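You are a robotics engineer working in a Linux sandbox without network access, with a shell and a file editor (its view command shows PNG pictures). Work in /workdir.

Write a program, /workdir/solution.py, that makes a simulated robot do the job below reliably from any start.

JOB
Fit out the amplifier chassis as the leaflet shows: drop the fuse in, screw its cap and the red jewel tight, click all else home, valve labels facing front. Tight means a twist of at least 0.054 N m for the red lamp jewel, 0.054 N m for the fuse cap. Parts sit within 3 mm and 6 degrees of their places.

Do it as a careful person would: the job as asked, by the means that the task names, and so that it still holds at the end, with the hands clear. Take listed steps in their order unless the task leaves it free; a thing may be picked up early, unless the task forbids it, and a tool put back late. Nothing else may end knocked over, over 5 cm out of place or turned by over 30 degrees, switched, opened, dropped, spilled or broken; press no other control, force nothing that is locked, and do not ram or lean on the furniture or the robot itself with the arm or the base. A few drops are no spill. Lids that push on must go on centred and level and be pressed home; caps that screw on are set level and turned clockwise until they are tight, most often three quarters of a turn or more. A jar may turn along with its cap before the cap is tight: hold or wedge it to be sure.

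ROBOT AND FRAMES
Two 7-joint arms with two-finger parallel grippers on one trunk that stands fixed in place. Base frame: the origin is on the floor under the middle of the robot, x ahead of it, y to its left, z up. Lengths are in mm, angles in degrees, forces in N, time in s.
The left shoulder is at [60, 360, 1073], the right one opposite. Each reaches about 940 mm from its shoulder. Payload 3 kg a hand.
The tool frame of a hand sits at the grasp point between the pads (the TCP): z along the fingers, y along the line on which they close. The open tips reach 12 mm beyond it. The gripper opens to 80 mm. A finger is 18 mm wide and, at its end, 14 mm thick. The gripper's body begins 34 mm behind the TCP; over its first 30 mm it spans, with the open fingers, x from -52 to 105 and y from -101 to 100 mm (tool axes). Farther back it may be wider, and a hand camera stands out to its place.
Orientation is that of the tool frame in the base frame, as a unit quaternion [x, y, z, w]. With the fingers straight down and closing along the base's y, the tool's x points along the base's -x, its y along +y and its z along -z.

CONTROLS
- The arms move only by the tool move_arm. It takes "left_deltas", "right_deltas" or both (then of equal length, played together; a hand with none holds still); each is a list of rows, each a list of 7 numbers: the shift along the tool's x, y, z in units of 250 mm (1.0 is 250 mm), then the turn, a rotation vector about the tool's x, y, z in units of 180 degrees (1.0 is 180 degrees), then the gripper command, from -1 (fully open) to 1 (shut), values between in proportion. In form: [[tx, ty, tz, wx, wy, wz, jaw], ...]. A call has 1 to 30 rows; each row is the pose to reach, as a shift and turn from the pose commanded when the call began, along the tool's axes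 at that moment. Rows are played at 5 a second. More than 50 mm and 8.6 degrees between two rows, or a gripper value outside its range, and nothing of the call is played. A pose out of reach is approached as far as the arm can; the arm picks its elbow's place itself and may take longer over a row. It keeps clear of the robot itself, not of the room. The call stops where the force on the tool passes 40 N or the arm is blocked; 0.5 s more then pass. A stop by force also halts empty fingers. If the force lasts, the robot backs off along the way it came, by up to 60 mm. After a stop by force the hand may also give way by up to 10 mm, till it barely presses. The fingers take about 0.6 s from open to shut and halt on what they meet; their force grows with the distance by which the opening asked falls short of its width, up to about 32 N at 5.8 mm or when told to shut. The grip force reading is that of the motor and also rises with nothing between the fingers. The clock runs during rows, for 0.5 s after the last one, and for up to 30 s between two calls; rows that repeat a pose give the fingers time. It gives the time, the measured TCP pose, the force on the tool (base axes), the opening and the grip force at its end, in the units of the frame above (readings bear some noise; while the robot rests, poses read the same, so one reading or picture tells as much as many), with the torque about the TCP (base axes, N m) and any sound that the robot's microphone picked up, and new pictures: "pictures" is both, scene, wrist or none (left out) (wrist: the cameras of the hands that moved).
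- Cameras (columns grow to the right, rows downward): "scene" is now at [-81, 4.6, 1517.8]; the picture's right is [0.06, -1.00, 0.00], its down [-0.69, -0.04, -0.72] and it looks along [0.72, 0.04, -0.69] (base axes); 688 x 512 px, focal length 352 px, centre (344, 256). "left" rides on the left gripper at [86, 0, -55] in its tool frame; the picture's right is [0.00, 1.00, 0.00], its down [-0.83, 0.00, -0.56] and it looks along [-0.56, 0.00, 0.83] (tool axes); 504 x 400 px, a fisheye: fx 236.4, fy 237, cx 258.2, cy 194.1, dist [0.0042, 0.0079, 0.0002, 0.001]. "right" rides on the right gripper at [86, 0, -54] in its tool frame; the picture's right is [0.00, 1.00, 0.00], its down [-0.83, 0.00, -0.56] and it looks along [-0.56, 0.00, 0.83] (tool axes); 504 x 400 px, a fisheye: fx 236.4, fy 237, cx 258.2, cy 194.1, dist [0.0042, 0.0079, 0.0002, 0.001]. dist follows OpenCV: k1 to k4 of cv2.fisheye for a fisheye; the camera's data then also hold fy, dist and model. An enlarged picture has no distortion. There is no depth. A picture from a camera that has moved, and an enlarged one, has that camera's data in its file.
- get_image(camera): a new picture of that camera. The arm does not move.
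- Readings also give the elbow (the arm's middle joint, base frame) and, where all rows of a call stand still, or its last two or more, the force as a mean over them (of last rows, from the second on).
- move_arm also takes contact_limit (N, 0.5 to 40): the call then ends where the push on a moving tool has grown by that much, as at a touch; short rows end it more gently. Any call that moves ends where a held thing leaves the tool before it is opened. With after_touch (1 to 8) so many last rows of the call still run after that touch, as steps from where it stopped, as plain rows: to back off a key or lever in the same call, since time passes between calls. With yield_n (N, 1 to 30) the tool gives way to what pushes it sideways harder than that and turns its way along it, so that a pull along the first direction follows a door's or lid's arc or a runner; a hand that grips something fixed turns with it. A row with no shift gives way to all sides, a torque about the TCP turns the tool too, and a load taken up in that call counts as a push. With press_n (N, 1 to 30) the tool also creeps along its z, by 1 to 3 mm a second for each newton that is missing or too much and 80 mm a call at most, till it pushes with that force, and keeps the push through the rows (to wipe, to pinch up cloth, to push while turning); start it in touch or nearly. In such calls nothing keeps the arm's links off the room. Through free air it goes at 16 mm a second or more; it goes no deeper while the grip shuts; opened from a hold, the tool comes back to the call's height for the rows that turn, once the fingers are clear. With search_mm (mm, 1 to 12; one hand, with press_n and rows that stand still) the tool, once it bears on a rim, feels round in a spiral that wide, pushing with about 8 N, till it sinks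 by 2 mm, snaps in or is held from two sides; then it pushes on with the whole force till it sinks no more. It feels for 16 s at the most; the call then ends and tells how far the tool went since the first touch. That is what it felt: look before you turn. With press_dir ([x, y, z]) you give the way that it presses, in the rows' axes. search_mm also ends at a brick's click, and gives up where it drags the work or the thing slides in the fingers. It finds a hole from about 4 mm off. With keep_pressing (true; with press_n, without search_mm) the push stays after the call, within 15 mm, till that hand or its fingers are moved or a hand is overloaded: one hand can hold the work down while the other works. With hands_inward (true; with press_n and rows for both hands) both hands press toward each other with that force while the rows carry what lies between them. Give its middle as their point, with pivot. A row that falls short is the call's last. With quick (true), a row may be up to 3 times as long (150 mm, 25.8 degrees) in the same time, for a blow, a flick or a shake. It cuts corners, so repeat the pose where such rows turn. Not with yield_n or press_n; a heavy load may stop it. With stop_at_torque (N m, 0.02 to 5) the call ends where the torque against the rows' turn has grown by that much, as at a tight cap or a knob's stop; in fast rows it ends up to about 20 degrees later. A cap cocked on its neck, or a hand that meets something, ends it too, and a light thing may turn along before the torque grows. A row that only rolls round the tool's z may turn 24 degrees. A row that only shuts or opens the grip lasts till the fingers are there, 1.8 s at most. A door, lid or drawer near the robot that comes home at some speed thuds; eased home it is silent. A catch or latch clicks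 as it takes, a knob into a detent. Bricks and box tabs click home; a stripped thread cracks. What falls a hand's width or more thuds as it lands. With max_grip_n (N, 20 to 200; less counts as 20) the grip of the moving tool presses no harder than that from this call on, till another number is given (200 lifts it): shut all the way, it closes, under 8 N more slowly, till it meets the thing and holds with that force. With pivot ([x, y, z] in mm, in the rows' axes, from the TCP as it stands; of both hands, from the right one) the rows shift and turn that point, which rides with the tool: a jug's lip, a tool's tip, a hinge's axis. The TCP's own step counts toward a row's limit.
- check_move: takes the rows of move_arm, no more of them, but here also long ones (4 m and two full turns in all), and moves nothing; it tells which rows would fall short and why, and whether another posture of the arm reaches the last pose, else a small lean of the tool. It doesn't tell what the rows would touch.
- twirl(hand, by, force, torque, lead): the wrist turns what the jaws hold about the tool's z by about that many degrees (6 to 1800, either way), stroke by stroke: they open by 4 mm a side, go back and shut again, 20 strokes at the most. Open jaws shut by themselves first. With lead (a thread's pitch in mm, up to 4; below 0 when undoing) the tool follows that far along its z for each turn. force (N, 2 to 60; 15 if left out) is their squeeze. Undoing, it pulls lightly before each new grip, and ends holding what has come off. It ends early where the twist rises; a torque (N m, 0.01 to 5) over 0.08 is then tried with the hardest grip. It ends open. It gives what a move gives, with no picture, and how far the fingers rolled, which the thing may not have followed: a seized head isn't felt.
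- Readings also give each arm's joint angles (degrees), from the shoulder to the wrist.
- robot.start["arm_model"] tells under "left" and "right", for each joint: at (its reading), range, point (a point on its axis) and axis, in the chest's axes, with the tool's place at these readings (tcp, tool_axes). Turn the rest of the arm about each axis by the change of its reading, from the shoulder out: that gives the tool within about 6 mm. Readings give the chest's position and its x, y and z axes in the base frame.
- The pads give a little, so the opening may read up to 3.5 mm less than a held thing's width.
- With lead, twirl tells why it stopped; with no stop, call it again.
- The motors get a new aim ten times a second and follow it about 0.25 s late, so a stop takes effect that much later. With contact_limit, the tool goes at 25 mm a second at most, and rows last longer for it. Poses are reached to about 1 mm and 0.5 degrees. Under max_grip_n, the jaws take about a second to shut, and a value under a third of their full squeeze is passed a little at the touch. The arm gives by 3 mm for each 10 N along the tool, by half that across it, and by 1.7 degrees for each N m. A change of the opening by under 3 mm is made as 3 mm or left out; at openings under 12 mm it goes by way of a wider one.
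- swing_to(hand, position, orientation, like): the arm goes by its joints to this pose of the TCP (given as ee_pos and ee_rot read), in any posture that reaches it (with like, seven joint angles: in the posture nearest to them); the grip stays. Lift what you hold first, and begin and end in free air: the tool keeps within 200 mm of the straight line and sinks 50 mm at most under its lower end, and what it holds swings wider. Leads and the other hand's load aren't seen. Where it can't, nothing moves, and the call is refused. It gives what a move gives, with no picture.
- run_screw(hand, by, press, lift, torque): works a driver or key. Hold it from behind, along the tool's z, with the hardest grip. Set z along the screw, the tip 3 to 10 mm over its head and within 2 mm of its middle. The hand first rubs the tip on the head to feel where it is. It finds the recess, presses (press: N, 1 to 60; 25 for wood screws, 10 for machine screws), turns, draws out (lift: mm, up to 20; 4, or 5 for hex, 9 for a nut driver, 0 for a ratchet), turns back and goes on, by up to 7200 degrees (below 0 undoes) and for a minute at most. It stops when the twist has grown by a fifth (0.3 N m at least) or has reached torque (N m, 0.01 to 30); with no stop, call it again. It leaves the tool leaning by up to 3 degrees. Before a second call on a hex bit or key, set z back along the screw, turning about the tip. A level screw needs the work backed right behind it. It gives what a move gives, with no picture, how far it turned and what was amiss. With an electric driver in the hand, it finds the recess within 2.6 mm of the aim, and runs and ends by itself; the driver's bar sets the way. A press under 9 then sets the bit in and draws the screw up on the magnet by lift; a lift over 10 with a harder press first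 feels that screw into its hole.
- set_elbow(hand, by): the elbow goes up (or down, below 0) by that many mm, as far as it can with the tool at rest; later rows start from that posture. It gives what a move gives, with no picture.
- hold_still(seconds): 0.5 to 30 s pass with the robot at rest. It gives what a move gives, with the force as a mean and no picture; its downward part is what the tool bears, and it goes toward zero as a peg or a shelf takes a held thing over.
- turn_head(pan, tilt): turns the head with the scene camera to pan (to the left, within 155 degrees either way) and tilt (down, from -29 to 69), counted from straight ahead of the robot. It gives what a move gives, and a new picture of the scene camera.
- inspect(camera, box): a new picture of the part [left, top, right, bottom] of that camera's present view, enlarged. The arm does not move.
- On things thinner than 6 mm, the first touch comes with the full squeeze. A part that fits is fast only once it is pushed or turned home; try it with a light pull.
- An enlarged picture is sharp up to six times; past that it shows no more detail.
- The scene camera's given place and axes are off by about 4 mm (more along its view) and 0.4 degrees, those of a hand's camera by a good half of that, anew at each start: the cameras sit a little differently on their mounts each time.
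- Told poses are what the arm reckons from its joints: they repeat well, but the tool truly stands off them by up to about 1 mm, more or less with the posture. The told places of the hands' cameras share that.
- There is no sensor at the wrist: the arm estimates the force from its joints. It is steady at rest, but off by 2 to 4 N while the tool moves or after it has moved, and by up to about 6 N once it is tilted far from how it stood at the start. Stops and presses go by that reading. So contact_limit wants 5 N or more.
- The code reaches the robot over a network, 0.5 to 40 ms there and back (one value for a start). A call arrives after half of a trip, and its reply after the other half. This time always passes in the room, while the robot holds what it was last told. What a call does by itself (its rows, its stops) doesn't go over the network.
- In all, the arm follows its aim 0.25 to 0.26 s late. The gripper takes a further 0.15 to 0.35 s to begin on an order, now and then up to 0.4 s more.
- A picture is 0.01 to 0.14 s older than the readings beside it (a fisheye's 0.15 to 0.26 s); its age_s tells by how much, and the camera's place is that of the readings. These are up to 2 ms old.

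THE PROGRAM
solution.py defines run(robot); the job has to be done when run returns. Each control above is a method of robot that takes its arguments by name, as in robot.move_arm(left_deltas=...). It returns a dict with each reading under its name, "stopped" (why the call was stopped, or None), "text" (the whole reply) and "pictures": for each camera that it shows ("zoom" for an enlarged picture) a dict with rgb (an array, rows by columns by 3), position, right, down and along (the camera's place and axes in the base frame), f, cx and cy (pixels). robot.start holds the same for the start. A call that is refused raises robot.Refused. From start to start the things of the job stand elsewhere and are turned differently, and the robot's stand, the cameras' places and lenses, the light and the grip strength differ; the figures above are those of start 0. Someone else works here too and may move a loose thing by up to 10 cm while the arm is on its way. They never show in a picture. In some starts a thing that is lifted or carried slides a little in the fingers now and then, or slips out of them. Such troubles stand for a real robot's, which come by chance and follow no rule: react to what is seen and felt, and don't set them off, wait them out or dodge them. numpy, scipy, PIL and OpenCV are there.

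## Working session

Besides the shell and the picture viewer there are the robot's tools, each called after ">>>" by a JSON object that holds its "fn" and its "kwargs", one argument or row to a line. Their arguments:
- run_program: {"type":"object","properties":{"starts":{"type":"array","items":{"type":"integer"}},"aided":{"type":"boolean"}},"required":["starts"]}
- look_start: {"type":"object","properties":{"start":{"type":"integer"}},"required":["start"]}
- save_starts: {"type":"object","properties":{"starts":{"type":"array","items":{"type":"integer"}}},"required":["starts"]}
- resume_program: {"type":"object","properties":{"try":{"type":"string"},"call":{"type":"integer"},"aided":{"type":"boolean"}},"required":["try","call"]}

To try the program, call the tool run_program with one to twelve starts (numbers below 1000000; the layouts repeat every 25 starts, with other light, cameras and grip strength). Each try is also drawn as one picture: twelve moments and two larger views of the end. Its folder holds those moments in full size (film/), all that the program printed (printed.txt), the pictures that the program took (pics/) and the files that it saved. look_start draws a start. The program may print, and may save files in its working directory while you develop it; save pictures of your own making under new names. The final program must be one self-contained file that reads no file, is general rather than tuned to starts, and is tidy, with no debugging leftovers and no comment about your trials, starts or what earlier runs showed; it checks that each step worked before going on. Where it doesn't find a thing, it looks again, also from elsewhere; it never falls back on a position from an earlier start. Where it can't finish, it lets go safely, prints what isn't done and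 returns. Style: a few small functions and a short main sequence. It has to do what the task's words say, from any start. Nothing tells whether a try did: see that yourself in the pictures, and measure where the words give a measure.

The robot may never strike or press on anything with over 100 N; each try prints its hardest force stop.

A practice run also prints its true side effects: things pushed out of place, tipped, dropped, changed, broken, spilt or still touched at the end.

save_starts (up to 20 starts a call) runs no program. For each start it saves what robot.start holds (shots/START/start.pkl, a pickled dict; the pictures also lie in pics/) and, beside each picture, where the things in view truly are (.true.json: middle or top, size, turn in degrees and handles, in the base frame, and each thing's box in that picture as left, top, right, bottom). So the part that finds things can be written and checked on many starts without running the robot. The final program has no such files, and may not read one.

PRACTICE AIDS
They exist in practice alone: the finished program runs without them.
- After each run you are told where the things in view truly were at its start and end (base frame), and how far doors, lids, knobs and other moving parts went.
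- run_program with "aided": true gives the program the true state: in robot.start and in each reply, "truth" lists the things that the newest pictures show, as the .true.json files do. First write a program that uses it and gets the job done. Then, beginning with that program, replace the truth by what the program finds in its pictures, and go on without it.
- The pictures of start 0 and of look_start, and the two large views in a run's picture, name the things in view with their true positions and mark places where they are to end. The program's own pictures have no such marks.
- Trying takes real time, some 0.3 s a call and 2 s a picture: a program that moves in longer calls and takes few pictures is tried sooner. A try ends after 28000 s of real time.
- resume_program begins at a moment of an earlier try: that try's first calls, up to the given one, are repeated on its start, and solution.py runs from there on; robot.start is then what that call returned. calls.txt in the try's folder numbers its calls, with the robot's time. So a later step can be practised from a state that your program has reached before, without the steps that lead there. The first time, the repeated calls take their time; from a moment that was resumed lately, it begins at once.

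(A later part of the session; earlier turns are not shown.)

>>> {"fn": "run_program", "kwargs": {
  "starts": [142,103,106,109,112,114,118,120,121,123,124,167],
  "aided": true
}}

```text
start 142: the program ran to its end; ended at 1634 s after 1035 calls; force stops 3, the hardest at 40 N; side effects: none; picture: runs/046_start142/film.png
truly, at the start (base frame, mm): small valve middle [741.0, 579.0, 776.0], turned -94.0 degrees; small valve middle [736.0, 517.0, 776.0], turned -94.0 degrees; small valve middle [732.0, 455.0, 776.0], turned -94.0 degrees; black based valve middle [826.0, 572.0, 802.0], turned -94.0 degrees; black based valve middle [821.0, 510.0, 802.0], turned -94.0 degrees; rectifier valve middle [816.0, 448.0, 808.0], turned -94.0 degrees; screening can middle [819.0, -109.0, 776.0], turned -89.0 degrees; screening can middle [820.0, -173.0, 776.0], turned -89.0 degrees; screening can middle [821.0, -237.0, 776.0], turned -89.0 degrees; blue smoothing capacitor middle [887.0, -132.0, 777.0], turned -89.0 degrees; blue smoothing capacitor middle [887.0, -212.0, 777.0], turned -89.0 degrees; amplifier knob middle [726.0, -106.0, 754.0], turned -89.0 degrees; amplifier knob middle [772.0, -151.0, 754.0], turned -89.0 degrees; red lamp jewel middle [724.0, -178.0, 758.0], turned -89.0 degrees; fuse cap middle [772.0, -203.0, 758.0], turned -89.0 degrees
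truly, at the end (base frame, mm): small valve middle [899.0, 337.0, 824.0], turned -88.0 degrees; small valve middle [900.0, 272.0, 824.0], turned -89.0 degrees; small valve middle [902.0, 207.0, 824.0], turned -89.0 degrees; black based valve middle [975.0, 253.0, 850.0], turned -89.0 degrees; black based valve middle [976.0, 181.0, 850.0], turned -89.0 degrees; rectifier valve middle [978.0, 105.0, 856.0], turned -89.0 degrees; screening can middle [902.0, 207.0, 827.0], turned -134.0 degrees; screening can middle [900.0, 272.0, 827.0], turned -88.0 degrees; screening can middle [899.0, 337.0, 827.0], turned -88.0 degrees; blue smoothing capacitor middle [903.0, 129.0, 827.0], turned -104.0 degrees; blue smoothing capacitor middle [901.0, 59.0, 827.0], turned -88.0 degrees; amplifier knob middle [841.0, 235.0, 806.0], turned -120.0 degrees; amplifier knob middle [839.0, 302.0, 806.0], turned -88.0 degrees; red lamp jewel middle [841.0, 82.0, 810.0], turned -88.0 degrees; fuse cap middle [850.0, 0.0, 819.0], turned -85.0 degrees; hand microphone middle [534.0, 619.0, 774.0], turned 94.0 degrees

start 103: the program ran to its end; ended at 1307 s after 806 calls; force stops 2, the hardest at 40 N; side effects: none; picture: runs/046_start103/film.png
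truly, at the start (base frame, mm): cartridge fuse middle [602.0, -233.0, 762.0], turned -92.0 degrees; small valve middle [650.0, 578.0, 776.0], turned -93.0 degrees; small valve middle [647.0, 516.0, 776.0], turned -93.0 degrees; small valve middle [644.0, 454.0, 776.0], turned -93.0 degrees; black based valve middle [735.0, 574.0, 802.0], turned -93.0 degrees; black based valve middle [732.0, 512.0, 802.0], turned -93.0 degrees; rectifier valve middle [729.0, 450.0, 808.0], turned -93.0 degrees; screening can middle [690.0, -108.0, 776.0], turned -92.0 degrees; screening can middle [688.0, -172.0, 776.0], turned -92.0 degrees; screening can middle [685.0, -236.0, 776.0], turned -92.0 degrees; blue smoothing capacitor middle [756.0, -135.0, 777.0], turned -92.0 degrees; blue smoothing capacitor middle [753.0, -215.0, 777.0], turned -92.0 degrees; amplifier knob middle [598.0, -100.0, 754.0], turned -92.0 degrees; amplifier knob middle [641.0, -148.0, 754.0], turned -92.0 degrees; red lamp jewel middle [592.0, -172.0, 758.0], turned -92.0 degrees; fuse cap middle [639.0, -200.0, 758.0], turned -92.0 degrees
truly, at the end (base frame, mm): small valve middle [804.0, 340.0, 824.0], turned -89.0 degrees; small valve middle [805.0, 275.0, 824.0], turned -90.0 degrees; small valve middle [806.0, 210.0, 824.0], turned -89.0 degrees; black based valve middle [879.0, 255.0, 850.0], turned -90.0 degrees; black based valve middle [880.0, 183.0, 850.0], turned -90.0 degrees; rectifier valve middle [881.0, 107.0, 856.0], turned -89.0 degrees; screening can middle [806.0, 210.0, 827.0], turned -75.0 degrees; screening can middle [805.0, 275.0, 827.0], turned -92.0 degrees; screening can middle [804.0, 340.0, 827.0], turned -92.0 degrees; blue smoothing capacitor middle [807.0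, 132.0, 827.0], turned -107.0 degrees; blue smoothing capacitor middle [804.0, 62.0, 827.0], turned -91.0 degrees; amplifier knob middle [746.0, 239.0, 806.0], turned -92.0 degrees; amplifier knob middle [745.0, 306.0, 806.0], turned -91.0 degrees; red lamp jewel middle [745.0, 86.0, 810.0], turned -90.0 degrees; fuse cap middle [753.0, 3.0, 819.0], turned -104.0 degrees; hand microphone middle [433.0, 620.0, 774.0], turned 94.0 degrees

start 106: the program ran to its end; ended at 1400 s after 837 calls; force stops 1, the hardest at 40 N; side effects: none; picture: runs/046_start106/film.png
truly, at the start (base frame, mm): small valve middle [646.0, 627.0, 776.0], turned -90.0 degrees; small valve middle [646.0, 565.0, 776.0], turned -90.0 degrees; small valve middle [646.0, 503.0, 776.0], turned -90.0 degrees; black based valve middle [731.0, 626.0, 802.0], turned -90.0 degrees; black based valve middle [731.0, 564.0, 802.0], turned -90.0 degrees; rectifier valve middle [731.0, 502.0, 808.0], turned -90.0 degrees; screening can middle [698.0, -51.0, 776.0], turned -90.0 degrees; screening can middle [905.0, -119.0, 755.0], turned 98.0 degrees; screening can middle [698.0, -179.0, 776.0], turned -90.0 degrees; blue smoothing capacitor middle [765.0, -75.0, 777.0], turned -90.0 degrees; blue smoothing capacitor middle [765.0, -155.0, 777.0], turned -90.0 degrees; amplifier knob middle [605.0, -47.0, 754.0], turned -90.0 degrees; amplifier knob middle [650.0, -93.0, 754.0], turned -90.0 degrees; red lamp jewel middle [602.0, -119.0, 758.0], turned -90.0 degrees; fuse cap middle [650.0, -145.0, 758.0], turned -90.0 degrees; chassis parts tray middle [690.0, -115.0, 749.0], turned -90.0 degrees
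truly, at the end (base frame, mm): small valve middle [800.0, 391.0, 824.0], turned -86.0 degrees; small valve middle [801.0, 326.0, 824.0], turned -90.0 degrees; small valve middle [803.0, 261.0, 824.0], turned -88.0 degrees; black based valve middle [876.0, 307.0, 850.0], turned -89.0 degrees; black based valve middle [877.0, 235.0, 850.0], turned -89.0 degrees; rectifier valve middle [879.0, 159.0, 856.0], turned -89.0 degrees; screening can middle [802.0, 261.0, 827.0], turned -135.0 degrees; screening can middle [799.0, 391.0, 827.0], turned -6.0 degrees; screening can middle [801.0, 326.0, 827.0], turned -73.0 degrees; blue smoothing capacitor middle [804.0, 183.0, 827.0], turned -25.0 degrees; blue smoothing capacitor middle [802.0, 113.0, 827.0], turned -89.0 degrees; amplifier knob middle [742.0, 289.0, 806.0], turned -88.0 degrees; amplifier knob middle [740.0, 356.0, 806.0], turned -71.0 degrees; red lamp jewel middle [742.0, 136.0, 810.0], turned -83.0 degrees; fuse cap middle [751.0, 54.0, 819.0], turned -86.0 degrees; hand microphone middle [434.0, 669.0, 774.0], turned 94.0 degrees

start 109: the program ran to its end; ended at 1266 s after 770 calls; force stops 2, the hardest at 40 N; side effects: none; picture: runs/046_start109/film.png
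truly, at the start (base frame, mm): cartridge fuse middle [627.0, -252.0, 762.0], turned -89.0 degrees; small valve middle [628.0, 574.0, 776.0], turned -87.0 degrees; small valve middle [631.0, 512.0, 776.0], turned -87.0 degrees; small valve middle [635.0, 450.0, 776.0], turned -87.0 degrees; black based valve middle [713.0, 578.0, 802.0], turned -87.0 degrees; black based valve middle [716.0, 517.0, 802.0], turned -87.0 degrees; rectifier valve middle [720.0, 455.0, 808.0], turned -87.0 degrees; screening can middle [708.0, -123.0, 776.0], turned -89.0 degrees; screening can middle [709.0, -187.0, 776.0], turned -89.0 degrees; screening can middle [710.0, -251.0, 776.0], turned -89.0 degrees; blue smoothing capacitor middle [776.0, -147.0, 777.0], turned -89.0 degrees; blue smoothing capacitor middle [777.0, -227.0, 777.0], turned -89.0 degrees; amplifier knob middle [615.0, -121.0, 754.0], turned -89.0 degrees; amplifier knob middle [661.0, -166.0, 754.0], turned -89.0 degrees; red lamp jewel middle [613.0, -193.0, 758.0], turned -89.0 degrees; fuse cap middle [661.0, -218.0, 758.0], turned -89.0 degrees
truly, at the end (base frame, mm): cartridge fuse middle [749.0, 4.0, 811.0], turned -97.0 degrees; small valve middle [805.0, 340.0, 824.0], turned -92.0 degrees; small valve middle [806.0, 275.0, 824.0], turned -90.0 degrees; small valve middle [806.0, 210.0, 824.0], turned -90.0 degrees; black based valve middle [880.0, 254.0, 850.0], turned -89.0 degrees; black based valve middle [880.0, 182.0, 850.0], turned -91.0 degrees; rectifier valve middle [880.0, 106.0, 856.0], turned -90.0 degrees; screening can middle [806.0, 210.0, 827.0], turned -74.0 degrees; screening can middle [805.0, 275.0, 827.0], turned -73.0 degrees; screening can middle [805.0, 340.0, 827.0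], turned -89.0 degrees; blue smoothing capacitor middle [806.0, 132.0, 827.0], turned -89.0 degrees; blue smoothing capacitor middle [802.0, 62.0, 827.0], turned -89.0 degrees; amplifier knob middle [746.0, 240.0, 806.0], turned -89.0 degrees; amplifier knob middle [745.0, 307.0, 806.0], turned -89.0 degrees; red lamp jewel middle [743.0, 86.0, 810.0], turned -142.0 degrees; fuse cap middle [750.0, 4.0, 819.0], turned -63.0 degrees

start 112: the program ran to its end; ended at 1319 s after 800 calls; force stops 1, the hardest at 40 N; side effects: none; picture: runs/046_start112/film.png
truly, at the start (base frame, mm): small valve middle [647.0, 632.0, 776.0], turned -93.0 degrees; small valve middle [644.0, 570.0, 776.0], turned -93.0 degrees; small valve middle [641.0, 508.0, 776.0], turned -93.0 degrees; black based valve middle [732.0, 628.0, 802.0], turned -93.0 degrees; black based valve middle [729.0, 566.0, 802.0], turned -93.0 degrees; rectifier valve middle [726.0, 504.0, 808.0], turned -93.0 degrees; screening can middle [701.0, -65.0, 776.0], turned -88.0 degrees; screening can middle [703.0, -129.0, 776.0], turned -88.0 degrees; screening can middle [562.0, -222.0, 755.0], turned -82.0 degrees; blue smoothing capacitor middle [769.0, -87.0, 777.0], turned -88.0 degrees; blue smoothing capacitor middle [772.0, -167.0, 777.0], turned -88.0 degrees; amplifier knob middle [555.0, -85.0, 748.0], turned 25.0 degrees; amplifier knob middle [654.0, -109.0, 754.0], turned -88.0 degrees; red lamp jewel middle [607.0, -137.0, 758.0], turned -88.0 degrees; fuse cap middle [656.0, -161.0, 758.0], turned -88.0 degrees; chassis parts tray middle [695.0, -130.0, 749.0], turned -88.0 degrees
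truly, at the end (base frame, mm): small valve middle [809.0, 392.0, 824.0], turned -92.0 degrees; small valve middle [807.0, 327.0, 824.0], turned -93.0 degrees; small valve middle [806.0, 262.0, 824.0], turned -91.0 degrees; black based valve middle [881.0, 305.0, 850.0], turned -91.0 degrees; black based valve middle [879.0, 233.0, 850.0], turned -91.0 degrees; rectifier valve middle [877.0, 157.0, 856.0], turned -91.0 degrees; screening can middle [806.0, 262.0, 827.0], turned -89.0 degrees; screening can middle [807.0, 327.0, 827.0], turned -89.0 degrees; screening can middle [808.0, 392.0, 827.0], turned -136.0 degrees; blue smoothing capacitor middle [804.0, 184.0, 827.0], turned -89.0 degrees; blue smoothing capacitor middle [798.0, 114.0, 827.0], turned -89.0 degrees; amplifier knob middle [746.0, 293.0, 806.0], turned 24.0 degrees; amplifier knob middle [748.0, 360.0, 806.0], turned -89.0 degrees; red lamp jewel middle [740.0, 140.0, 810.0], turned -84.0 degrees; fuse cap middle [745.0, 57.0, 819.0], turned -86.0 degrees; hand microphone middle [434.0, 669.0, 774.0], turned 94.0 degrees

start 114: the program ran to its end; ended at 2491 s after 1391 calls; force stops 1, the hardest at 40 N; side effects: none; picture: runs/046_start114/film.png
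truly, at the start (base frame, mm): small valve middle [696.0, 568.0, 776.0], turned -84.0 degrees; small valve middle [702.0, 506.0, 776.0], turned -84.0 degrees; small valve middle [709.0, 445.0, 776.0], turned -84.0 degrees; black based valve middle [780.0, 577.0, 802.0], turned -84.0 degrees; black based valve middle [787.0, 515.0, 802.0], turned -84.0 degrees; rectifier valve middle [793.0, 453.0, 808.0], turned -84.0 degrees; screening can middle [768.0, -116.0, 776.0], turned -90.0 degrees; screening can middle [769.0, -180.0, 776.0], turned -90.0 degrees; screening can middle [769.0, -244.0, 776.0], turned -90.0 degrees; blue smoothing capacitor middle [835.0, -140.0, 777.0], turned -90.0 degrees; blue smoothing capacitor middle [836.0, -220.0, 777.0], turned -90.0 degrees; amplifier knob middle [675.0, -113.0, 754.0], turned -90.0 degrees; amplifier knob middle [720.0, -158.0, 754.0], turned -90.0 degrees; red lamp jewel middle [673.0, -185.0, 758.0], turned -90.0 degrees; fuse cap middle [721.0, -210.0, 758.0], turned -90.0 degrees; chassis parts tray middle [761.0, -180.0, 749.0], turned -90.0 degrees
truly, at the end (base frame, mm): small valve middle [858.0, 337.0, 824.0], turned -92.0 degrees; small valve middle [856.0, 272.0, 824.0], turned -92.0 degrees; small valve middle [854.0, 207.0, 824.0], turned -92.0 degrees; black based valve middle [929.0, 249.0, 850.0], turned -92.0 degrees; black based valve middle [927.0, 177.0, 850.0], turned -92.0 degrees; rectifier valve middle [924.0, 101.0, 856.0], turned -92.0 degrees; screening can middle [854.0, 207.0, 827.0], turned -124.0 degrees; screening can middle [856.0, 272.0, 827.0], turned -86.0 degrees; screening can middle [858.0, 337.0, 827.0], turned -92.0 degrees; blue smoothing capacitor middle [853.0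, -168.0, 764.0], turned -170.0 degrees; blue smoothing capacitor middle [851.0, 129.0, 827.0], turned -59.0 degrees; amplifier knob middle [795.0, 239.0, 806.0], turned -92.0 degrees; amplifier knob middle [797.0, 306.0, 806.0], turned -76.0 degrees; red lamp jewel middle [786.0, 86.0, 810.0], turned -90.0 degrees; fuse cap middle [791.0, 3.0, 819.0], turned -86.0 degrees; hand microphone middle [483.0, 620.0, 774.0], turned 94.0 degrees
Trouble: stopped in row 1 (right hand): the held thing left the tool; the commanded pose is now the measured one
Trouble: stopped in row 3 (right hand): the held thing left the tool; the commanded pose is now the measured one
Trouble: no blue smoothing capacitor is to be seen
Trouble: something is in the way of the right hand
Trouble: something is in the way of the right hand
Trouble: something is in the way of the right hand
Trouble: something is in the way of the right hand
Trouble: something is in the way of the right hand
Not done: the blue smoothing capacitor at (-16, -110)

start 118: the program ran to its end; ended at 1419 s after 876 calls; force stops 3, the hardest at 40 N; side effects: none; picture: runs/046_start118/film.png
truly, at the start (base frame, mm): small valve middle [701.0, 674.0, 776.0], turned -86.0 degrees; small valve middle [706.0, 613.0, 776.0], turned -86.0 degrees; small valve middle [710.0, 551.0, 776.0], turned -86.0 degrees; black based valve middle [786.0, 681.0, 802.0], turned -86.0 degrees; black based valve middle [791.0, 619.0, 802.0], turned -86.0 degrees; rectifier valve middle [795.0, 557.0, 808.0], turned -86.0 degrees; screening can middle [724.0, -6.0, 776.0], turned -92.0 degrees; screening can middle [722.0, -70.0, 776.0], turned -92.0 degrees; screening can middle [719.0, -134.0, 776.0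], turned -92.0 degrees; blue smoothing capacitor middle [790.0, -32.0, 777.0], turned -92.0 degrees; blue smoothing capacitor middle [787.0, -112.0, 777.0], turned -92.0 degrees; amplifier knob middle [631.0, 1.0, 754.0], turned -92.0 degrees; amplifier knob middle [674.0, -46.0, 754.0], turned -92.0 degrees; red lamp jewel middle [626.0, -70.0, 758.0], turned -92.0 degrees; fuse cap middle [673.0, -98.0, 758.0], turned -92.0 degrees
truly, at the end (base frame, mm): small valve middle [861.0, 440.0, 824.0], turned -90.0 degrees; small valve middle [860.0, 375.0, 824.0], turned -89.0 degrees; small valve middle [860.0, 310.0, 824.0], turned -89.0 degrees; black based valve middle [934.0, 353.0, 850.0], turned -90.0 degrees; black based valve middle [934.0, 281.0, 850.0], turned -90.0 degrees; rectifier valve middle [934.0, 205.0, 856.0], turned -89.0 degrees; screening can middle [860.0, 310.0, 827.0], turned -107.0 degrees; screening can middle [860.0, 375.0, 827.0], turned -92.0 degrees; screening can middle [860.0, 440.0, 827.0], turned -92.0 degrees; blue smoothing capacitor middle [860.0, 232.0, 827.0], turned -44.0 degrees; blue smoothing capacitor middle [856.0, 162.0, 827.0], turned -92.0 degrees; amplifier knob middle [800.0, 340.0, 806.0], turned -108.0 degrees; amplifier knob middle [800.0, 407.0, 806.0], turned -92.0 degrees; red lamp jewel middle [797.0, 187.0, 810.0], turned -90.0 degrees; fuse cap middle [803.0, 104.0, 819.0], turned -86.0 degrees; hand microphone middle [484.0, 719.0, 774.0], turned 94.0 degrees

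start 120: the program ran to its end; ended at 2806 s after 2019 calls; force stops 1, the hardest at 40 N; side effects: none; picture: runs/046_start120/film.png
truly, at the start (base frame, mm): small valve middle [738.0, 577.0, 776.0], turned -95.0 degrees; small valve middle [733.0, 515.0, 776.0], turned -95.0 degrees; small valve middle [728.0, 453.0, 776.0], turned -95.0 degrees; black based valve middle [823.0, 569.0, 802.0], turned -95.0 degrees; black based valve middle [818.0, 508.0, 802.0], turned -95.0 degrees; rectifier valve middle [812.0, 446.0, 808.0], turned -95.0 degrees; screening can middle [804.0, -98.0, 776.0], turned -92.0 degrees; screening can middle [802.0, -162.0, 776.0], turned -92.0 degrees; screening can middle [800.0, -226.0, 776.0], turned -92.0 degrees; blue smoothing capacitor middle [870.0, -124.0, 777.0], turned -92.0 degrees; blue smoothing capacitor middle [868.0, -204.0, 777.0], turned -92.0 degrees; amplifier knob middle [711.0, -91.0, 754.0], turned -92.0 degrees; amplifier knob middle [755.0, -138.0, 754.0], turned -92.0 degrees; red lamp jewel middle [706.0, -163.0, 758.0], turned -92.0 degrees; fuse cap middle [753.0, -190.0, 758.0], turned -92.0 degrees; chassis parts tray middle [794.0, -162.0, 749.0], turned -92.0 degrees
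truly, at the end (base frame, mm): small valve middle [908.0, 342.0, 824.0], turned -92.0 degrees; small valve middle [908.0, 277.0, 824.0], turned -90.0 degrees; small valve middle [907.0, 212.0, 824.0], turned -91.0 degrees; black based valve middle [982.0, 255.0, 850.0], turned -90.0 degrees; black based valve middle [981.0, 183.0, 850.0], turned -91.0 degrees; rectifier valve middle [980.0, 107.0, 856.0], turned -90.0 degrees; screening can middle [907.0, 212.0, 827.0], turned -136.0 degrees; screening can middle [908.0, 277.0, 827.0], turned -93.0 degrees; screening can middle [908.0, 342.0, 827.0], turned -93.0 degrees; blue smoothing capacitor middle [902.0, 64.0, 827.0], turned -93.0 degrees; blue smoothing capacitor middle [868.0, -204.0, 777.0], turned -92.0 degrees; amplifier knob middle [847.0, 243.0, 806.0], turned -75.0 degrees; amplifier knob middle [848.0, 310.0, 806.0], turned -93.0 degrees; red lamp jewel middle [843.0, 90.0, 810.0], turned -92.0 degrees; fuse cap middle [753.0, -190.0, 758.0], turned -92.0 degrees; hand microphone middle [533.0, 620.0, 774.0], turned 94.0 degrees
Trouble: the cartridge fuse is not where it was
Trouble: the cartridge fuse is not where it was
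Trouble: the cartridge fuse is not where it was
Trouble: something is in the way of the right hand
Trouble: something is in the way of the right hand
Trouble: something is in the way of the right hand
Trouble: something is in the way of the right hand
Trouble: something is in the way of the right hand
Trouble: something is in the way of the right hand
Trouble: no cartridge fuse is to be seen
Trouble: no cartridge fuse is to be seen
Trouble: no cartridge fuse is to be seen
Trouble: something is in the way of the right hand
Trouble: something is in the way of the right hand
Trouble: the right hand falls short of its goal
Not done: the cartridge fuse at (-68, -168)
Not done: the fuse cap at (-68, -168)
Not done: the blue smoothing capacitor at (-12, -40)

start 121: the program ran to its end; ended at 1630 s after 1013 calls; force stops 1, the hardest at 40 N; side effects: none; picture: runs/046_start121/film.png
truly, at the start (base frame, mm): small valve middle [705.0, 635.0, 776.0], turned -88.0 degrees; small valve middle [707.0, 573.0, 776.0], turned -88.0 degrees; small valve middle [709.0, 511.0, 776.0], turned -88.0 degrees; black based valve middle [790.0, 637.0, 802.0], turned -88.0 degrees; black based valve middle [792.0, 575.0, 802.0], turned -88.0 degrees; rectifier valve middle [794.0, 513.0, 808.0], turned -88.0 degrees; screening can middle [780.0, -67.0, 776.0], turned -86.0 degrees; screening can middle [785.0, -130.0, 776.0], turned -86.0 degrees; screening can middle [790.0, -194.0, 776.0], turned -86.0 degrees; blue smoothing capacitor middle [849.0, -86.0, 777.0], turned -86.0 degrees; blue smoothing capacitor middle [855.0, -165.0, 777.0], turned -86.0 degrees; amplifier knob middle [687.0, -69.0, 754.0], turned -86.0 degrees; amplifier knob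 middle [735.0, -112.0, 754.0], turned -86.0 degrees; red lamp jewel middle [689.0, -141.0, 758.0], turned -86.0 degrees; fuse cap middle [739.0, -164.0, 758.0], turned -86.0 degrees; chassis parts tray middle [777.0, -131.0, 749.0], turned -86.0 degrees
truly, at the end (base frame, mm): small valve middle [860.0, 387.0, 824.0], turned -92.0 degrees; small valve middle [860.0, 322.0, 824.0], turned -91.0 degrees; small valve middle [859.0, 257.0, 824.0], turned -91.0 degrees; black based valve middle [933.0, 301.0, 850.0], turned -91.0 degrees; black based valve middle [933.0, 229.0, 850.0], turned -90.0 degrees; rectifier valve middle [933.0, 153.0, 856.0], turned -90.0 degrees; screening can middle [859.0, 257.0, 827.0], turned -118.0 degrees; screening can middle [859.0, 322.0, 827.0], turned -86.0 degrees; screening can middle [860.0, 387.0, 827.0], turned -75.0 degrees; blue smoothing capacitor middle [859.0, 179.0, 827.0], turned -70.0 degrees; blue smoothing capacitor middle [854.0, 109.0, 827.0], turned -119.0 degrees; amplifier knob middle [799.0, 287.0, 806.0], turned -85.0 degrees; amplifier knob middle [800.0, 354.0, 806.0], turned -73.0 degrees; red lamp jewel middle [795.0, 134.0, 810.0], turned -86.0 degrees; fuse cap middle [802.0, 51.0, 819.0], turned -95.0 degrees; hand microphone middle [483.0, 670.0, 774.0], turned 94.0 degrees
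Trouble: stopped in row 1 (right hand): the force on the tool passed its limit at 40 N (the readings are from after the stop); the commanded pose is now the measured one
Trouble: the blue smoothing capacitor is not where it was

start 123: the program ran to its end; ended at 1692 s after 1048 calls; force stops 0; side effects: none; picture: runs/046_start123/film.png
truly, at the start (base frame, mm): small valve middle [747.0, 572.0, 776.0], turned -93.0 degrees; small valve middle [743.0, 510.0, 776.0], turned -93.0 degrees; small valve middle [739.0, 449.0, 776.0], turned -93.0 degrees; black based valve middle [832.0, 567.0, 802.0], turned -93.0 degrees; black based valve middle [828.0, 505.0, 802.0], turned -93.0 degrees; rectifier valve middle [824.0, 443.0, 808.0], turned -93.0 degrees; screening can middle [813.0, -117.0, 776.0], turned -89.0 degrees; screening can middle [814.0, -181.0, 776.0], turned -89.0 degrees; screening can middle [815.0, -245.0, 776.0], turned -89.0 degrees; blue smoothing capacitor middle [880.0, -140.0, 777.0], turned -89.0 degrees; blue smoothing capacitor middle [882.0, -220.0, 777.0], turned -89.0 degrees; amplifier knob middle [720.0, -114.0, 754.0], turned -89.0 degrees; amplifier knob middle [766.0, -159.0, 754.0], turned -89.0 degrees; red lamp jewel middle [718.0, -186.0, 758.0], turned -89.0 degrees; fuse cap middle [766.0, -211.0, 758.0], turned -89.0 degrees
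truly, at the end (base frame, mm): small valve middle [910.0, 338.0, 824.0], turned -90.0 degrees; small valve middle [908.0, 273.0, 824.0], turned -92.0 degrees; small valve middle [906.0, 208.0, 824.0], turned -93.0 degrees; black based valve middle [981.0, 249.0, 850.0], turned -91.0 degrees; black based valve middle [979.0, 178.0, 850.0], turned -92.0 degrees; rectifier valve middle [977.0, 102.0, 856.0], turned -90.0 degrees; screening can middle [906.0, 208.0, 827.0], turned -157.0 degrees; screening can middle [908.0, 273.0, 827.0], turned -90.0 degrees; screening can middle [910.0, 338.0, 827.0], turned -91.0 degrees; blue smoothing capacitor middle [903.0, 130.0, 827.0], turned -91.0 degrees; blue smoothing capacitor middle [897.0, 60.0, 827.0], turned -91.0 degrees; amplifier knob middle [847.0, 240.0, 806.0], turned -106.0 degrees; amplifier knob middle [849.0, 307.0, 806.0], turned -91.0 degrees; red lamp jewel middle [839.0, 87.0, 810.0], turned -89.0 degrees; fuse cap middle [843.0, 4.0, 819.0], turned -92.0 degrees; hand microphone middle [534.0, 619.0, 774.0], turned 94.0 degrees

start 124: the program ran to its end; ended at 1708 s after 1032 calls; force stops 2, the hardest at 40 N; side effects: none; picture: runs/046_start124/film.png
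truly, at the start (base frame, mm): small valve middle [736.0, 610.0, 776.0], turned -87.0 degrees; small valve middle [739.0, 548.0, 776.0], turned -87.0 degrees; small valve middle [742.0, 486.0, 776.0], turned -87.0 degrees; black based valve middle [821.0, 614.0, 802.0], turned -87.0 degrees; black based valve middle [824.0, 552.0, 802.0], turned -87.0 degrees; rectifier valve middle [827.0, 490.0, 808.0], turned -87.0 degrees; screening can middle [805.0, -67.0, 776.0], turned -91.0 degrees; screening can middle [804.0, -131.0, 776.0], turned -91.0 degrees; screening can middle [803.0, -195.0, 776.0], turned -91.0 degrees; blue smoothing capacitor middle [871.0, -91.0, 777.0], turned -91.0 degrees; blue smoothing capacitor middle [871.0, -171.0, 777.0], turned -91.0 degrees; amplifier knob middle [646.0, -149.0, 748.0], turned 92.0 degrees; amplifier knob middle [756.0, -108.0, 754.0], turned -91.0 degrees; red lamp jewel middle [708.0, -134.0, 758.0], turned -91.0 degrees; fuse cap middle [756.0, -160.0, 758.0], turned -91.0 degrees; chassis parts tray middle [796.0, -131.0, 749.0], turned -91.0 degrees
truly, at the end (base frame, mm): small valve middle [913.0, 391.0, 824.0], turned -92.0 degrees; small valve middle [912.0, 326.0, 824.0], turned -92.0 degrees; small valve middle [910.0, 261.0, 824.0], turned -92.0 degrees; black based valve middle [985.0, 304.0, 850.0], turned -92.0 degrees; black based valve middle [983.0, 232.0, 850.0], turned -92.0 degrees; rectifier valve middle [982.0, 156.0, 856.0], turned -91.0 degrees; screening can middle [910.0, 261.0, 827.0], turned -138.0 degrees; screening can middle [911.0, 326.0, 827.0], turned -92.0 degrees; screening can middle [913.0, 391.0, 827.0], turned -92.0 degrees; blue smoothing capacitor middle [908.0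, 183.0, 827.0], turned -91.0 degrees; blue smoothing capacitor middle [902.0, 113.0, 827.0], turned -92.0 degrees; amplifier knob middle [852.0, 360.0, 806.0], turned 90.0 degrees; amplifier knob middle [851.0, 293.0, 806.0], turned -92.0 degrees; red lamp jewel middle [844.0, 140.0, 810.0], turned -128.0 degrees; fuse cap middle [849.0, 57.0, 819.0], turned -88.0 degrees; hand microphone middle [533.0, 670.0, 774.0], turned 94.0 degrees

start 167: the program ran to its end; ended at 2581 s after 1487 calls; force stops 3, the hardest at 40 N; side effects: none; picture: runs/046_start167/film.png
truly, at the start (base frame, mm): small valve middle [741.0, 579.0, 776.0], turned -94.0 degrees; small valve middle [736.0, 517.0, 776.0], turned -94.0 degrees; small valve middle [732.0, 455.0, 776.0], turned -94.0 degrees; black based valve middle [826.0, 572.0, 802.0], turned -94.0 degrees; black based valve middle [821.0, 510.0, 802.0], turned -94.0 degrees; rectifier valve middle [816.0, 448.0, 808.0], turned -94.0 degrees; screening can middle [819.0, -109.0, 776.0], turned -89.0 degrees; screening can middle [820.0, -173.0, 776.0], turned -89.0 degrees; screening can middle [821.0, -237.0, 776.0], turned -89.0 degrees; blue smoothing capacitor middle [887.0, -132.0, 777.0], turned -89.0 degrees; blue smoothing capacitor middle [887.0, -212.0, 777.0], turned -89.0 degrees; amplifier knob middle [726.0, -106.0, 754.0], turned -89.0 degrees; amplifier knob middle [772.0, -151.0, 754.0], turned -89.0 degrees; red lamp jewel middle [724.0, -178.0, 758.0], turned -89.0 degrees; fuse cap middle [772.0, -203.0, 758.0], turned -89.0 degrees; valve stand middle [781.0, 513.0, 751.0], turned -94.0 degrees
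truly, at the end (base frame, mm): small valve middle [910.0, 341.0, 824.0], turned -90.0 degrees; small valve middle [909.0, 276.0, 824.0], turned -92.0 degrees; small valve middle [908.0, 211.0, 824.0], turned -91.0 degrees; black based valve middle [983.0, 254.0, 850.0], turned -91.0 degrees; black based valve middle [981.0, 182.0, 850.0], turned -91.0 degrees; rectifier valve middle [980.0, 106.0, 857.0], turned -90.0 degrees; screening can middle [908.0, 211.0, 827.0], turned -156.0 degrees; screening can middle [909.0, 276.0, 827.0], turned -90.0 degrees; screening can middle [910.0, 341.0, 827.0], turned -90.0 degrees; blue smoothing capacitor middle [907.0, 133.0, 827.0], turned -90.0 degrees; blue smoothing capacitor middle [721.0, -183.0, 764.0], turned 164.0 degrees; amplifier knob middle [848.0, 242.0, 806.0], turned -123.0 degrees; amplifier knob middle [850.0, 309.0, 806.0], turned -90.0 degrees; red lamp jewel middle [843.0, 89.0, 810.0], turned -90.0 degrees; fuse cap middle [848.0, 6.0, 819.0], turned -89.0 degrees; hand microphone middle [534.0, 619.0, 774.0], turned 94.0 degrees
Trouble: stopped in row 3 (right hand): the held thing left the tool; the commanded pose is now the measured one
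Trouble: the blue smoothing capacitor does not come upright
Trouble: stopped in row 4 (right hand): the held thing left the tool; the commanded pose is now the measured one
Trouble: stopped in row 4 (right hand): the held thing left the tool; the commanded pose is now the measured one
Trouble: something is in the way of the right hand
Trouble: something is in the way of the right hand
Not done: the blue smoothing capacitor at (-16, -110)
```

```bash
cd /workdir; f() { grep -v "unwound\|scene chassis\|  tray\|^#[0-9]* tray" runs/046_start$1/notes.txt | cut -c1-190; }; f 120 | sed -n '/survey/,$p' | grep -v "found" | head -24; f 120 | grep "found cartridge"; echo; f 120 | grep -B4 -m3 "in the way" | grep -v found
```

```text
#174 survey 16 ()
#174 plan cartridge fuse 2.00 right 0 0 0
#177 located cartridge fuse 0.24 [-6 0.8 0] 0.00 (err [-5 -9.5 0] 0 0.00)
#177 TROUBLE the cartridge fuse is not where it was [449.6 600.2 1080.2] [717.8 -233.3 828.2]
#204 survey 16 ()
#204 plan cartridge fuse 2.00 right 0 0 0
#209 located cartridge fuse 0.24 [-6.2 0.8 0] 0.00 (err [-5.4 -9.5 0] 0 0.00)
#209 TROUBLE the cartridge fuse is not where it was [449.8 600.2 1080.4] [718.6 -232.8 827.5]
#235 survey 16 ()
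#235 plan cartridge fuse 2.00 right 0 0 0
#240 located cartridge fuse 0.20 [-5.9 16.1 0] 0.00 (err [-5 5.5 0] 0 0.00)
#240 TROUBLE the cartridge fuse is not where it was [450.2 599.5 1080.3] [717.4 -233.3 828.4]
#309 survey 15 (cartridge fuse)
#309 plan red lamp jewel 0.00 right 0 0 0
#319 located red lamp jewel 0.40 [-0.5 9.3 0] 0.00 (err [0.4 0.1 -0.2] 0 0.00)
#324 grip red lamp jewel right [22] [0.4 0.4 0.9]
#331 held  0.35 0.37 [-0 0.4 -1] (err [1.1 -0.5 -0.6] 0 0.00)
#332 seat 0.51 [1.4 0.4 0]
#337 touch red lamp jewel [0.3 -0.1 2.3] [0.6 0.2 2.9]
#337 in red lamp jewel False [0.3 -0.1 2.3] [0.6 0.2 2.9] [22]
#340 proud red lamp jewel 0.47 [0 0 3.6] (err [0.2 0.4 0.4] 0 0.00)
#351    > twirl fingers rolled: 100.0 | strokes: 2
#355    > twirl fingers rolled: 100.0 | strokes: 2
#359    > twirl fingers rolled: 100.0 | strokes: 2
#174    found cartridge fuse 1.90 [718 -233.4 746] 0.00 False None
#204    found cartridge fuse 1.90 [717.8 -233.4 746] 0.00 False None
#235    found cartridge fuse 1.92 [717.8 -233.6 746] 0.00 False None

#743 in screening can True [0.2 0.1 0.3] [-14.9 2 29.2] [29.3]
#746 proud screening can 0.46 [0 0 0] (err [-0.1 -0.1 0] 0 0.00)
#746 plan blue smoothing capacitor 50.85 right 24 -16 0
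#756 located blue smoothing capacitor 0.71 [-3.8 8.3 0] 0.00 (err [0.5 0.1 0.8] 0 0.00)
#758 TROUBLE something is in the way of the right hand [450.2 599.9 1079.9] [872.2 -125.6 801.9]
--
#827 survey 6 (cartridge fuse)
#827 plan blue smoothing capacitor 50.03 right 24 -16 0
#836 located blue smoothing capacitor 0.68 [-3.9 8.8 0] 0.00 (err [0.3 0.3 0.8] 0 0.00)
#838 TROUBLE something is in the way of the right hand [450.6 599.2 1079.4] [871.8 -124.9 802.5]
--
#908 survey 6 (cartridge fuse)
#908 plan blue smoothing capacitor 50.31 right 24 -16 0
#919 located blue smoothing capacitor 0.70 [-4.4 8.4 0] 0.00 (err [0.1 0.1 0.8] 0 0.00)
#921 TROUBLE something is in the way of the right hand [450.2 599.4 1080] [871.2 -124.7 806.3]
```

```bash
cd /workdir; f() { grep -v "unwound\|scene chassis\|  tray\|^#[0-9]* tray\|found \(black\|rect\|small\)" runs/046_start$1/notes.txt | cut -c1-200; }; echo 114; f 114 | grep -B5 -A42 -m1 "TROUBLE"; echo 167; f 167 | grep -B5 -A48 -m1 "TROUBLE"; echo 121;  f 121 | grep -B5 -A3 -m1 "TROUBLE"
```

```text
114
#525 proud screening can 0.45 [0 0.2 1] (err [-0.6 0.6 1] 0 0.00)
#525 plan stage screening can 0.00 right 0 0 0
#535 located screening can 0.40 [-1.5 1.5 0] 0.00 (err [-1.3 -0.6 0] 0 0.00)
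#540 grip screening can right [28.9] [1.2 0.2 -0.2]
#542    > move_arm stopped in row 1 (right hand): the held thing left the tool
#542 TROUBLE stopped in row 1 (right hand): the held thing left the tool; the commanded pose is now the measured one [450.1 600 1080.5] [767.5 -180.2 829.6]
#569    found blue smoothing capacitor 2.07 [836.2 -140.6 746] 0.00 False (err [1.2 -0.6 0.8] 0 -0.00)
#569    found screening can 1.92 [769.3 -245.6 746] 0.00 False (err [0.3 -1.6 0] 0 0.00)
#569    found screening can 1.91 [770.8 -181.8 746] 0.00 False (err [0.8 -1.8 0] 0 -0.00)
#569    found blue smoothing capacitor 1.77 [836.6 -220.8 746] 0.00 False (err [0.6 -0.8 0.8] 0 -0.00)
#569 survey 7 ()
#569 plan stage screening can 0.00 right 0 0 0
#574 located screening can 0.41 [-1 1.2 0] 0.00 (err [-0.2 -0.6 0] 0 -0.00)
#578 grip screening can right [29.2] [0.7 0 1.4]
#583 held  0.50 0.56 [-0 -0.2 0] (err [-0.1 -0.5 0.6] 0 -0.00)
#589 plan screening can 0.00 left 0 0 0
#600 located screening can 0.48 [0.7 0.9 0] 0.00 (err [0.5 1 0.5] 0 -0.00)
#606 grip screening can left [29.2] [-1.2 -0.4 -1.9]
#613 held  0.45 0.48 [-0 -0 -0.2] (err [0 0.9 0.2] 0 -0.00)
#614 seat 0.34 [0.4 0.4 0]
#619 touch screening can [0.4 -0.2 1.5] [-1.5 0.4 1.6]
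#620    > move_arm heard: snap
#620 in screening can True [0.4 -0.1 0.3] [-16.8 3.1 29.6] [29.2]
#623 proud screening can 0.45 [0 0 0] (err [-0.1 0.5 0] 0 -0.00)
#623 plan stage screening can 0.00 right 0 0 0
#632 located screening can 0.43 [-0.7 1.1 0] 0.00 (err [-0.3 -0.6 0] 0 0.00)
#638 grip screening can right [29.4] [1.4 -0.4 0.7]
#645 held  0.50 0.56 [0 0.4 0.2] (err [-0.5 -0.6 0] 0 -0.00)
#649 plan screening can 0.00 left 0 0 0
#660 located screening can 0.48 [0.1 0.9 0] 0.00 (err [0 1 0.5] 0 -0.00)
#666 grip screening can left [29.4] [-0.7 -0.2 -2.1]
#673 held  0.50 0.52 [0 -0.4 0] (err [-0.8 0.9 0.3] 0 -0.00)
#674 seat 0.34 [-0.2 0.4 0]
#678 touch screening can [0.6 -0.1 1.7] [-2.2 -0.7 -0.3]
#679    > move_arm heard: snap
#679 in screening can True [0.1 -0 0.7] [-16.8 1.1 30.6] [29.4]
#682 proud screening can 0.44 [0 -0.2 0.4] (err [-0.6 0.3 0.4] 0 -0.00)
#682 plan blue smoothing capacitor 22.20 right 8 0 32
#691 located blue smoothing capacitor 0.71 [-1.8 0.4 0] 0.00 (err [-0.6 -0.2 0.8] 0 -0.00)
#697 grip blue smoothing capacitor right [35] [2.3 0.8 -0.2]
#699    > move_arm stopped in row 3 (right hand): the held thing left the tool
#699 TROUBLE stopped in row 3 (right hand): the held thing left the tool; the commanded pose is now the measured one [450.1 600.2 1080] [834.2 -140.4 915.9]
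#727    found blue smoothing capacitor 2.03 [836 -221.8 746] 0.00 False (err [0 -0.8 0.8] 0 -0.00)
#769 survey 4 (blue smoothing capacitor)
#769 plan blue smoothing capacitor 22.20 right 8 0 32
#779 located blue smoothing capacitor 0.70 [-1.4 0.7 0] 0.00 (err [-1.4 -0.2 0.8] 0 -0.00)
#783 grip blue smoothing capacitor right [35] [0.8 0.8 1.2]
#789 held  0.68 0.68 [1.3 0.6 -0.6] (err [0.3 -0.1 -0.3] 0 -0.00)
167
#716 proud blue smoothing capacitor 0.43 [0 0.4 0.2] (err [0.2 -0.1 0.5] 0 -0.00)
#716 plan blue smoothing capacitor 48.00 right 24 0 0
#721 located blue smoothing capacitor 0.73 [-2 -0.8 0] 0.00 (err [1 0 0.8] 0 -0.00)
#725 grip blue smoothing capacitor right [35] [-0.8 -2.2 0.2]
#727    > move_arm stopped in row 3 (right hand): the held thing left the tool
#727 TROUBLE stopped in row 3 (right hand): the held thing left the tool; the commanded pose is now the measured one [450 600.2 1080] [888.5 -211.5 931.1]
#756    found blue smoothing capacitor 2.55 [886.2 -189.1 763.5] 53.13 True (err [2.4 1.7 -0.5] 90 0.00)
#756 survey 4 ()
#762 located blue smoothing capacitor 0.89 [-3.4 -1.4 0] 0.00 (err [-0.6 0.4 -0.5] 90 0.00)
#762 raising 15 15 [872.7 -160.3 772.1][13.3 162 180] [824.2 -191.4 772.5][0 180 0]
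#778 grip blue smoothing capacitor right [63] [-0.2 -4.4 0.7]
#798 located blue smoothing capacitor 0.54 [-5.2 -51.4 0] 71.57 (err [-0 11.7 -0.5] 90 -0.00)
#798 raising 15 15 [819 -179.3 767.5][90 180 0] [824.6 -211.4 767.5][-90 180 0]
#806 grip blue smoothing capacitor right [33.6] [1.6 -3.9 1]
#833 located blue smoothing capacitor 0.70 [1.7 -51.1 0] 180.00 (err [0.4 1.1 -0.5] 90 0.00)
#833 raising 15 15 [826.4 -198.9 767.5][89.7 180 0] [824.6 -211.4 767.5][-90 180 0]
#838 grip blue smoothing capacitor right [33.6] [-0.7 -2.1 2.5]
#853 TROUBLE the blue smoothing capacitor does not come upright [450 599.7 1080.4] [824.7 -210.9 827.6]
#918    found blue smoothing capacitor 2.95 [825.3 -178 763.5] -90.00 True (err [0.3 0.3 -0.5] 90 0.00)
#918 survey 4 ()
#927 located blue smoothing capacitor 0.54 [0 -52.5 0] 180.00 (err [0.3 11.3 -0.5] 90 0.00)
#927 raising 15 15 [825.3 -198.7 767.5][90 180 0] [825 -211.8 767.5][-90 180 0]
#933 grip blue smoothing capacitor right [33.6] [-1 -3.2 1.5]
#935    > move_arm stopped in row 4 (right hand): the held thing left the tool
#935 TROUBLE stopped in row 4 (right hand): the held thing left the tool; the commanded pose is now the measured one [450 599.7 1079.5] [722.7 -254.8 870.9]
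#1003    found blue smoothing capacitor 1.68 [778.9 -173.9 763.5] -45.00 True (err [0.9 2.5 -0.5] 90 -0.00)
#1003 survey 4 ()
#1003 plan rectifier valve 3.35 left 0 0 0
#1006 located rectifier valve 0.35 [1.6 -0.4 0] -2.00 (err [1 -0.5 0.5] 0 -0.64)
#1012 grip rectifier valve left [38.5] [-1.4 -0.3 1.5]
#1020 held  0.36 0.37 [-0.2 0.4 -0.4] (err [0.1 0.4 -0.9] 1 -0.02)
#1021 seat 0.46 [-0.2 0.2 0]
#1026 touch rectifier valve [0.8 -0.4 9] [-0.4 -0.1 2.7]
#1027    > move_arm heard: snap
#1027 in rectifier valve True [2.2 -0.1 -0.7] [-4.8 3.5 29.2] [38.5]
#1028 front 0.25 (err [-0.9 0.7 0.5] 1 0.03)
#1031 proud rectifier valve 0.20 [-0.1 -2.4 3.2] (err [-1 -0.7 2.7] 2 -0.22)
#1031 plan black based valve 9.60 left 0 -48 -48
#1038 located black based valve 0.42 [0.8 0.8 0] 0.25 (err [-0 1.3 0.2] 0 0.40)
#1044 grip black based valve left [30.4] [-0.9 -0.3 1.1]
#1052 held  0.53 0.54 [-0 0 0.4] (err [0 1.3 0] 0 -0.19)
#1053 seat 0.43 [0.2 0.8 0]
#1058 touch black based valve [0.1 -0.8 7.7] [-0.6 0 -1.2]
#1059    > move_arm heard: snap | stopped in row 6 (left hand): the force on the tool passed its limit at 40 N (the readings are from after the stop)
#1059 in black based valve True [1.2 -0.9 -0.5] [-1 0.4 2.6] [30.1]
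#1060 front 0.25 (err [-0.2 1.3 0.2] 1 1.03)
#1063 proud black based valve 0.49 [0.1 0.1 1.8] (err [-0.1 1.4 2] 1 0.78)
#1063 plan black based valve 16.00 left 8 0 0
#1068 located black based valve 0.44 [0.8 0 0] -1.25 (err [-0.7 0.3 0.2] 0 -0.49)
#1074 grip black based valve left [30.4] [-0.3 -0.4 0.5]
#1082 held  0.56 0.58 [-0 0.2 -0] (err [-1 0.6 -0.2] 0 -0.10)
#1083 seat 0.49 [-0.6 0.2 0]
#1088 touch black based valve [0.3 -0.3 9] [-0.1 1 1]
#1089    > move_arm heard: snap
121
#583 in screening can True [-0.7 0.3 0.7] [-13.6 3.2 31] [29.2]
#586 proud screening can 0.46 [-0 0.2 -0.2] (err [0.3 -0.6 -0.2] 0 -0.00)
#586 plan stage screening can 0.00 right 0 0 0
#595 located screening can 0.44 [-3.8 2.8 0] 0.00 (err [1 0.8 0] 0 -0.00)
#601    > move_arm stopped in row 1 (right hand): the force on the tool passed its limit at 40 N (the readings are from after the stop)
#601 TROUBLE stopped in row 1 (right hand): the force on the tool passed its limit at 40 N (the readings are from after the stop); the commanded pose is now the measured one [450 599.9 1079.9] [790.1 
#628    found blue smoothing capacitor 2.16 [851.5 -86.4 746] 0.00 False (err [2.5 -1.4 0.8] 0 -0.00)
#628    found blue smoothing capacitor 2.02 [858 -166.6 746] 0.00 False (err [3 -1.6 0.8] 0 -0.00)
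#628    found screening can 1.77 [795 -193.7 746] 0.00 False (err [4 -1.7 0] 0 -0.00)
```

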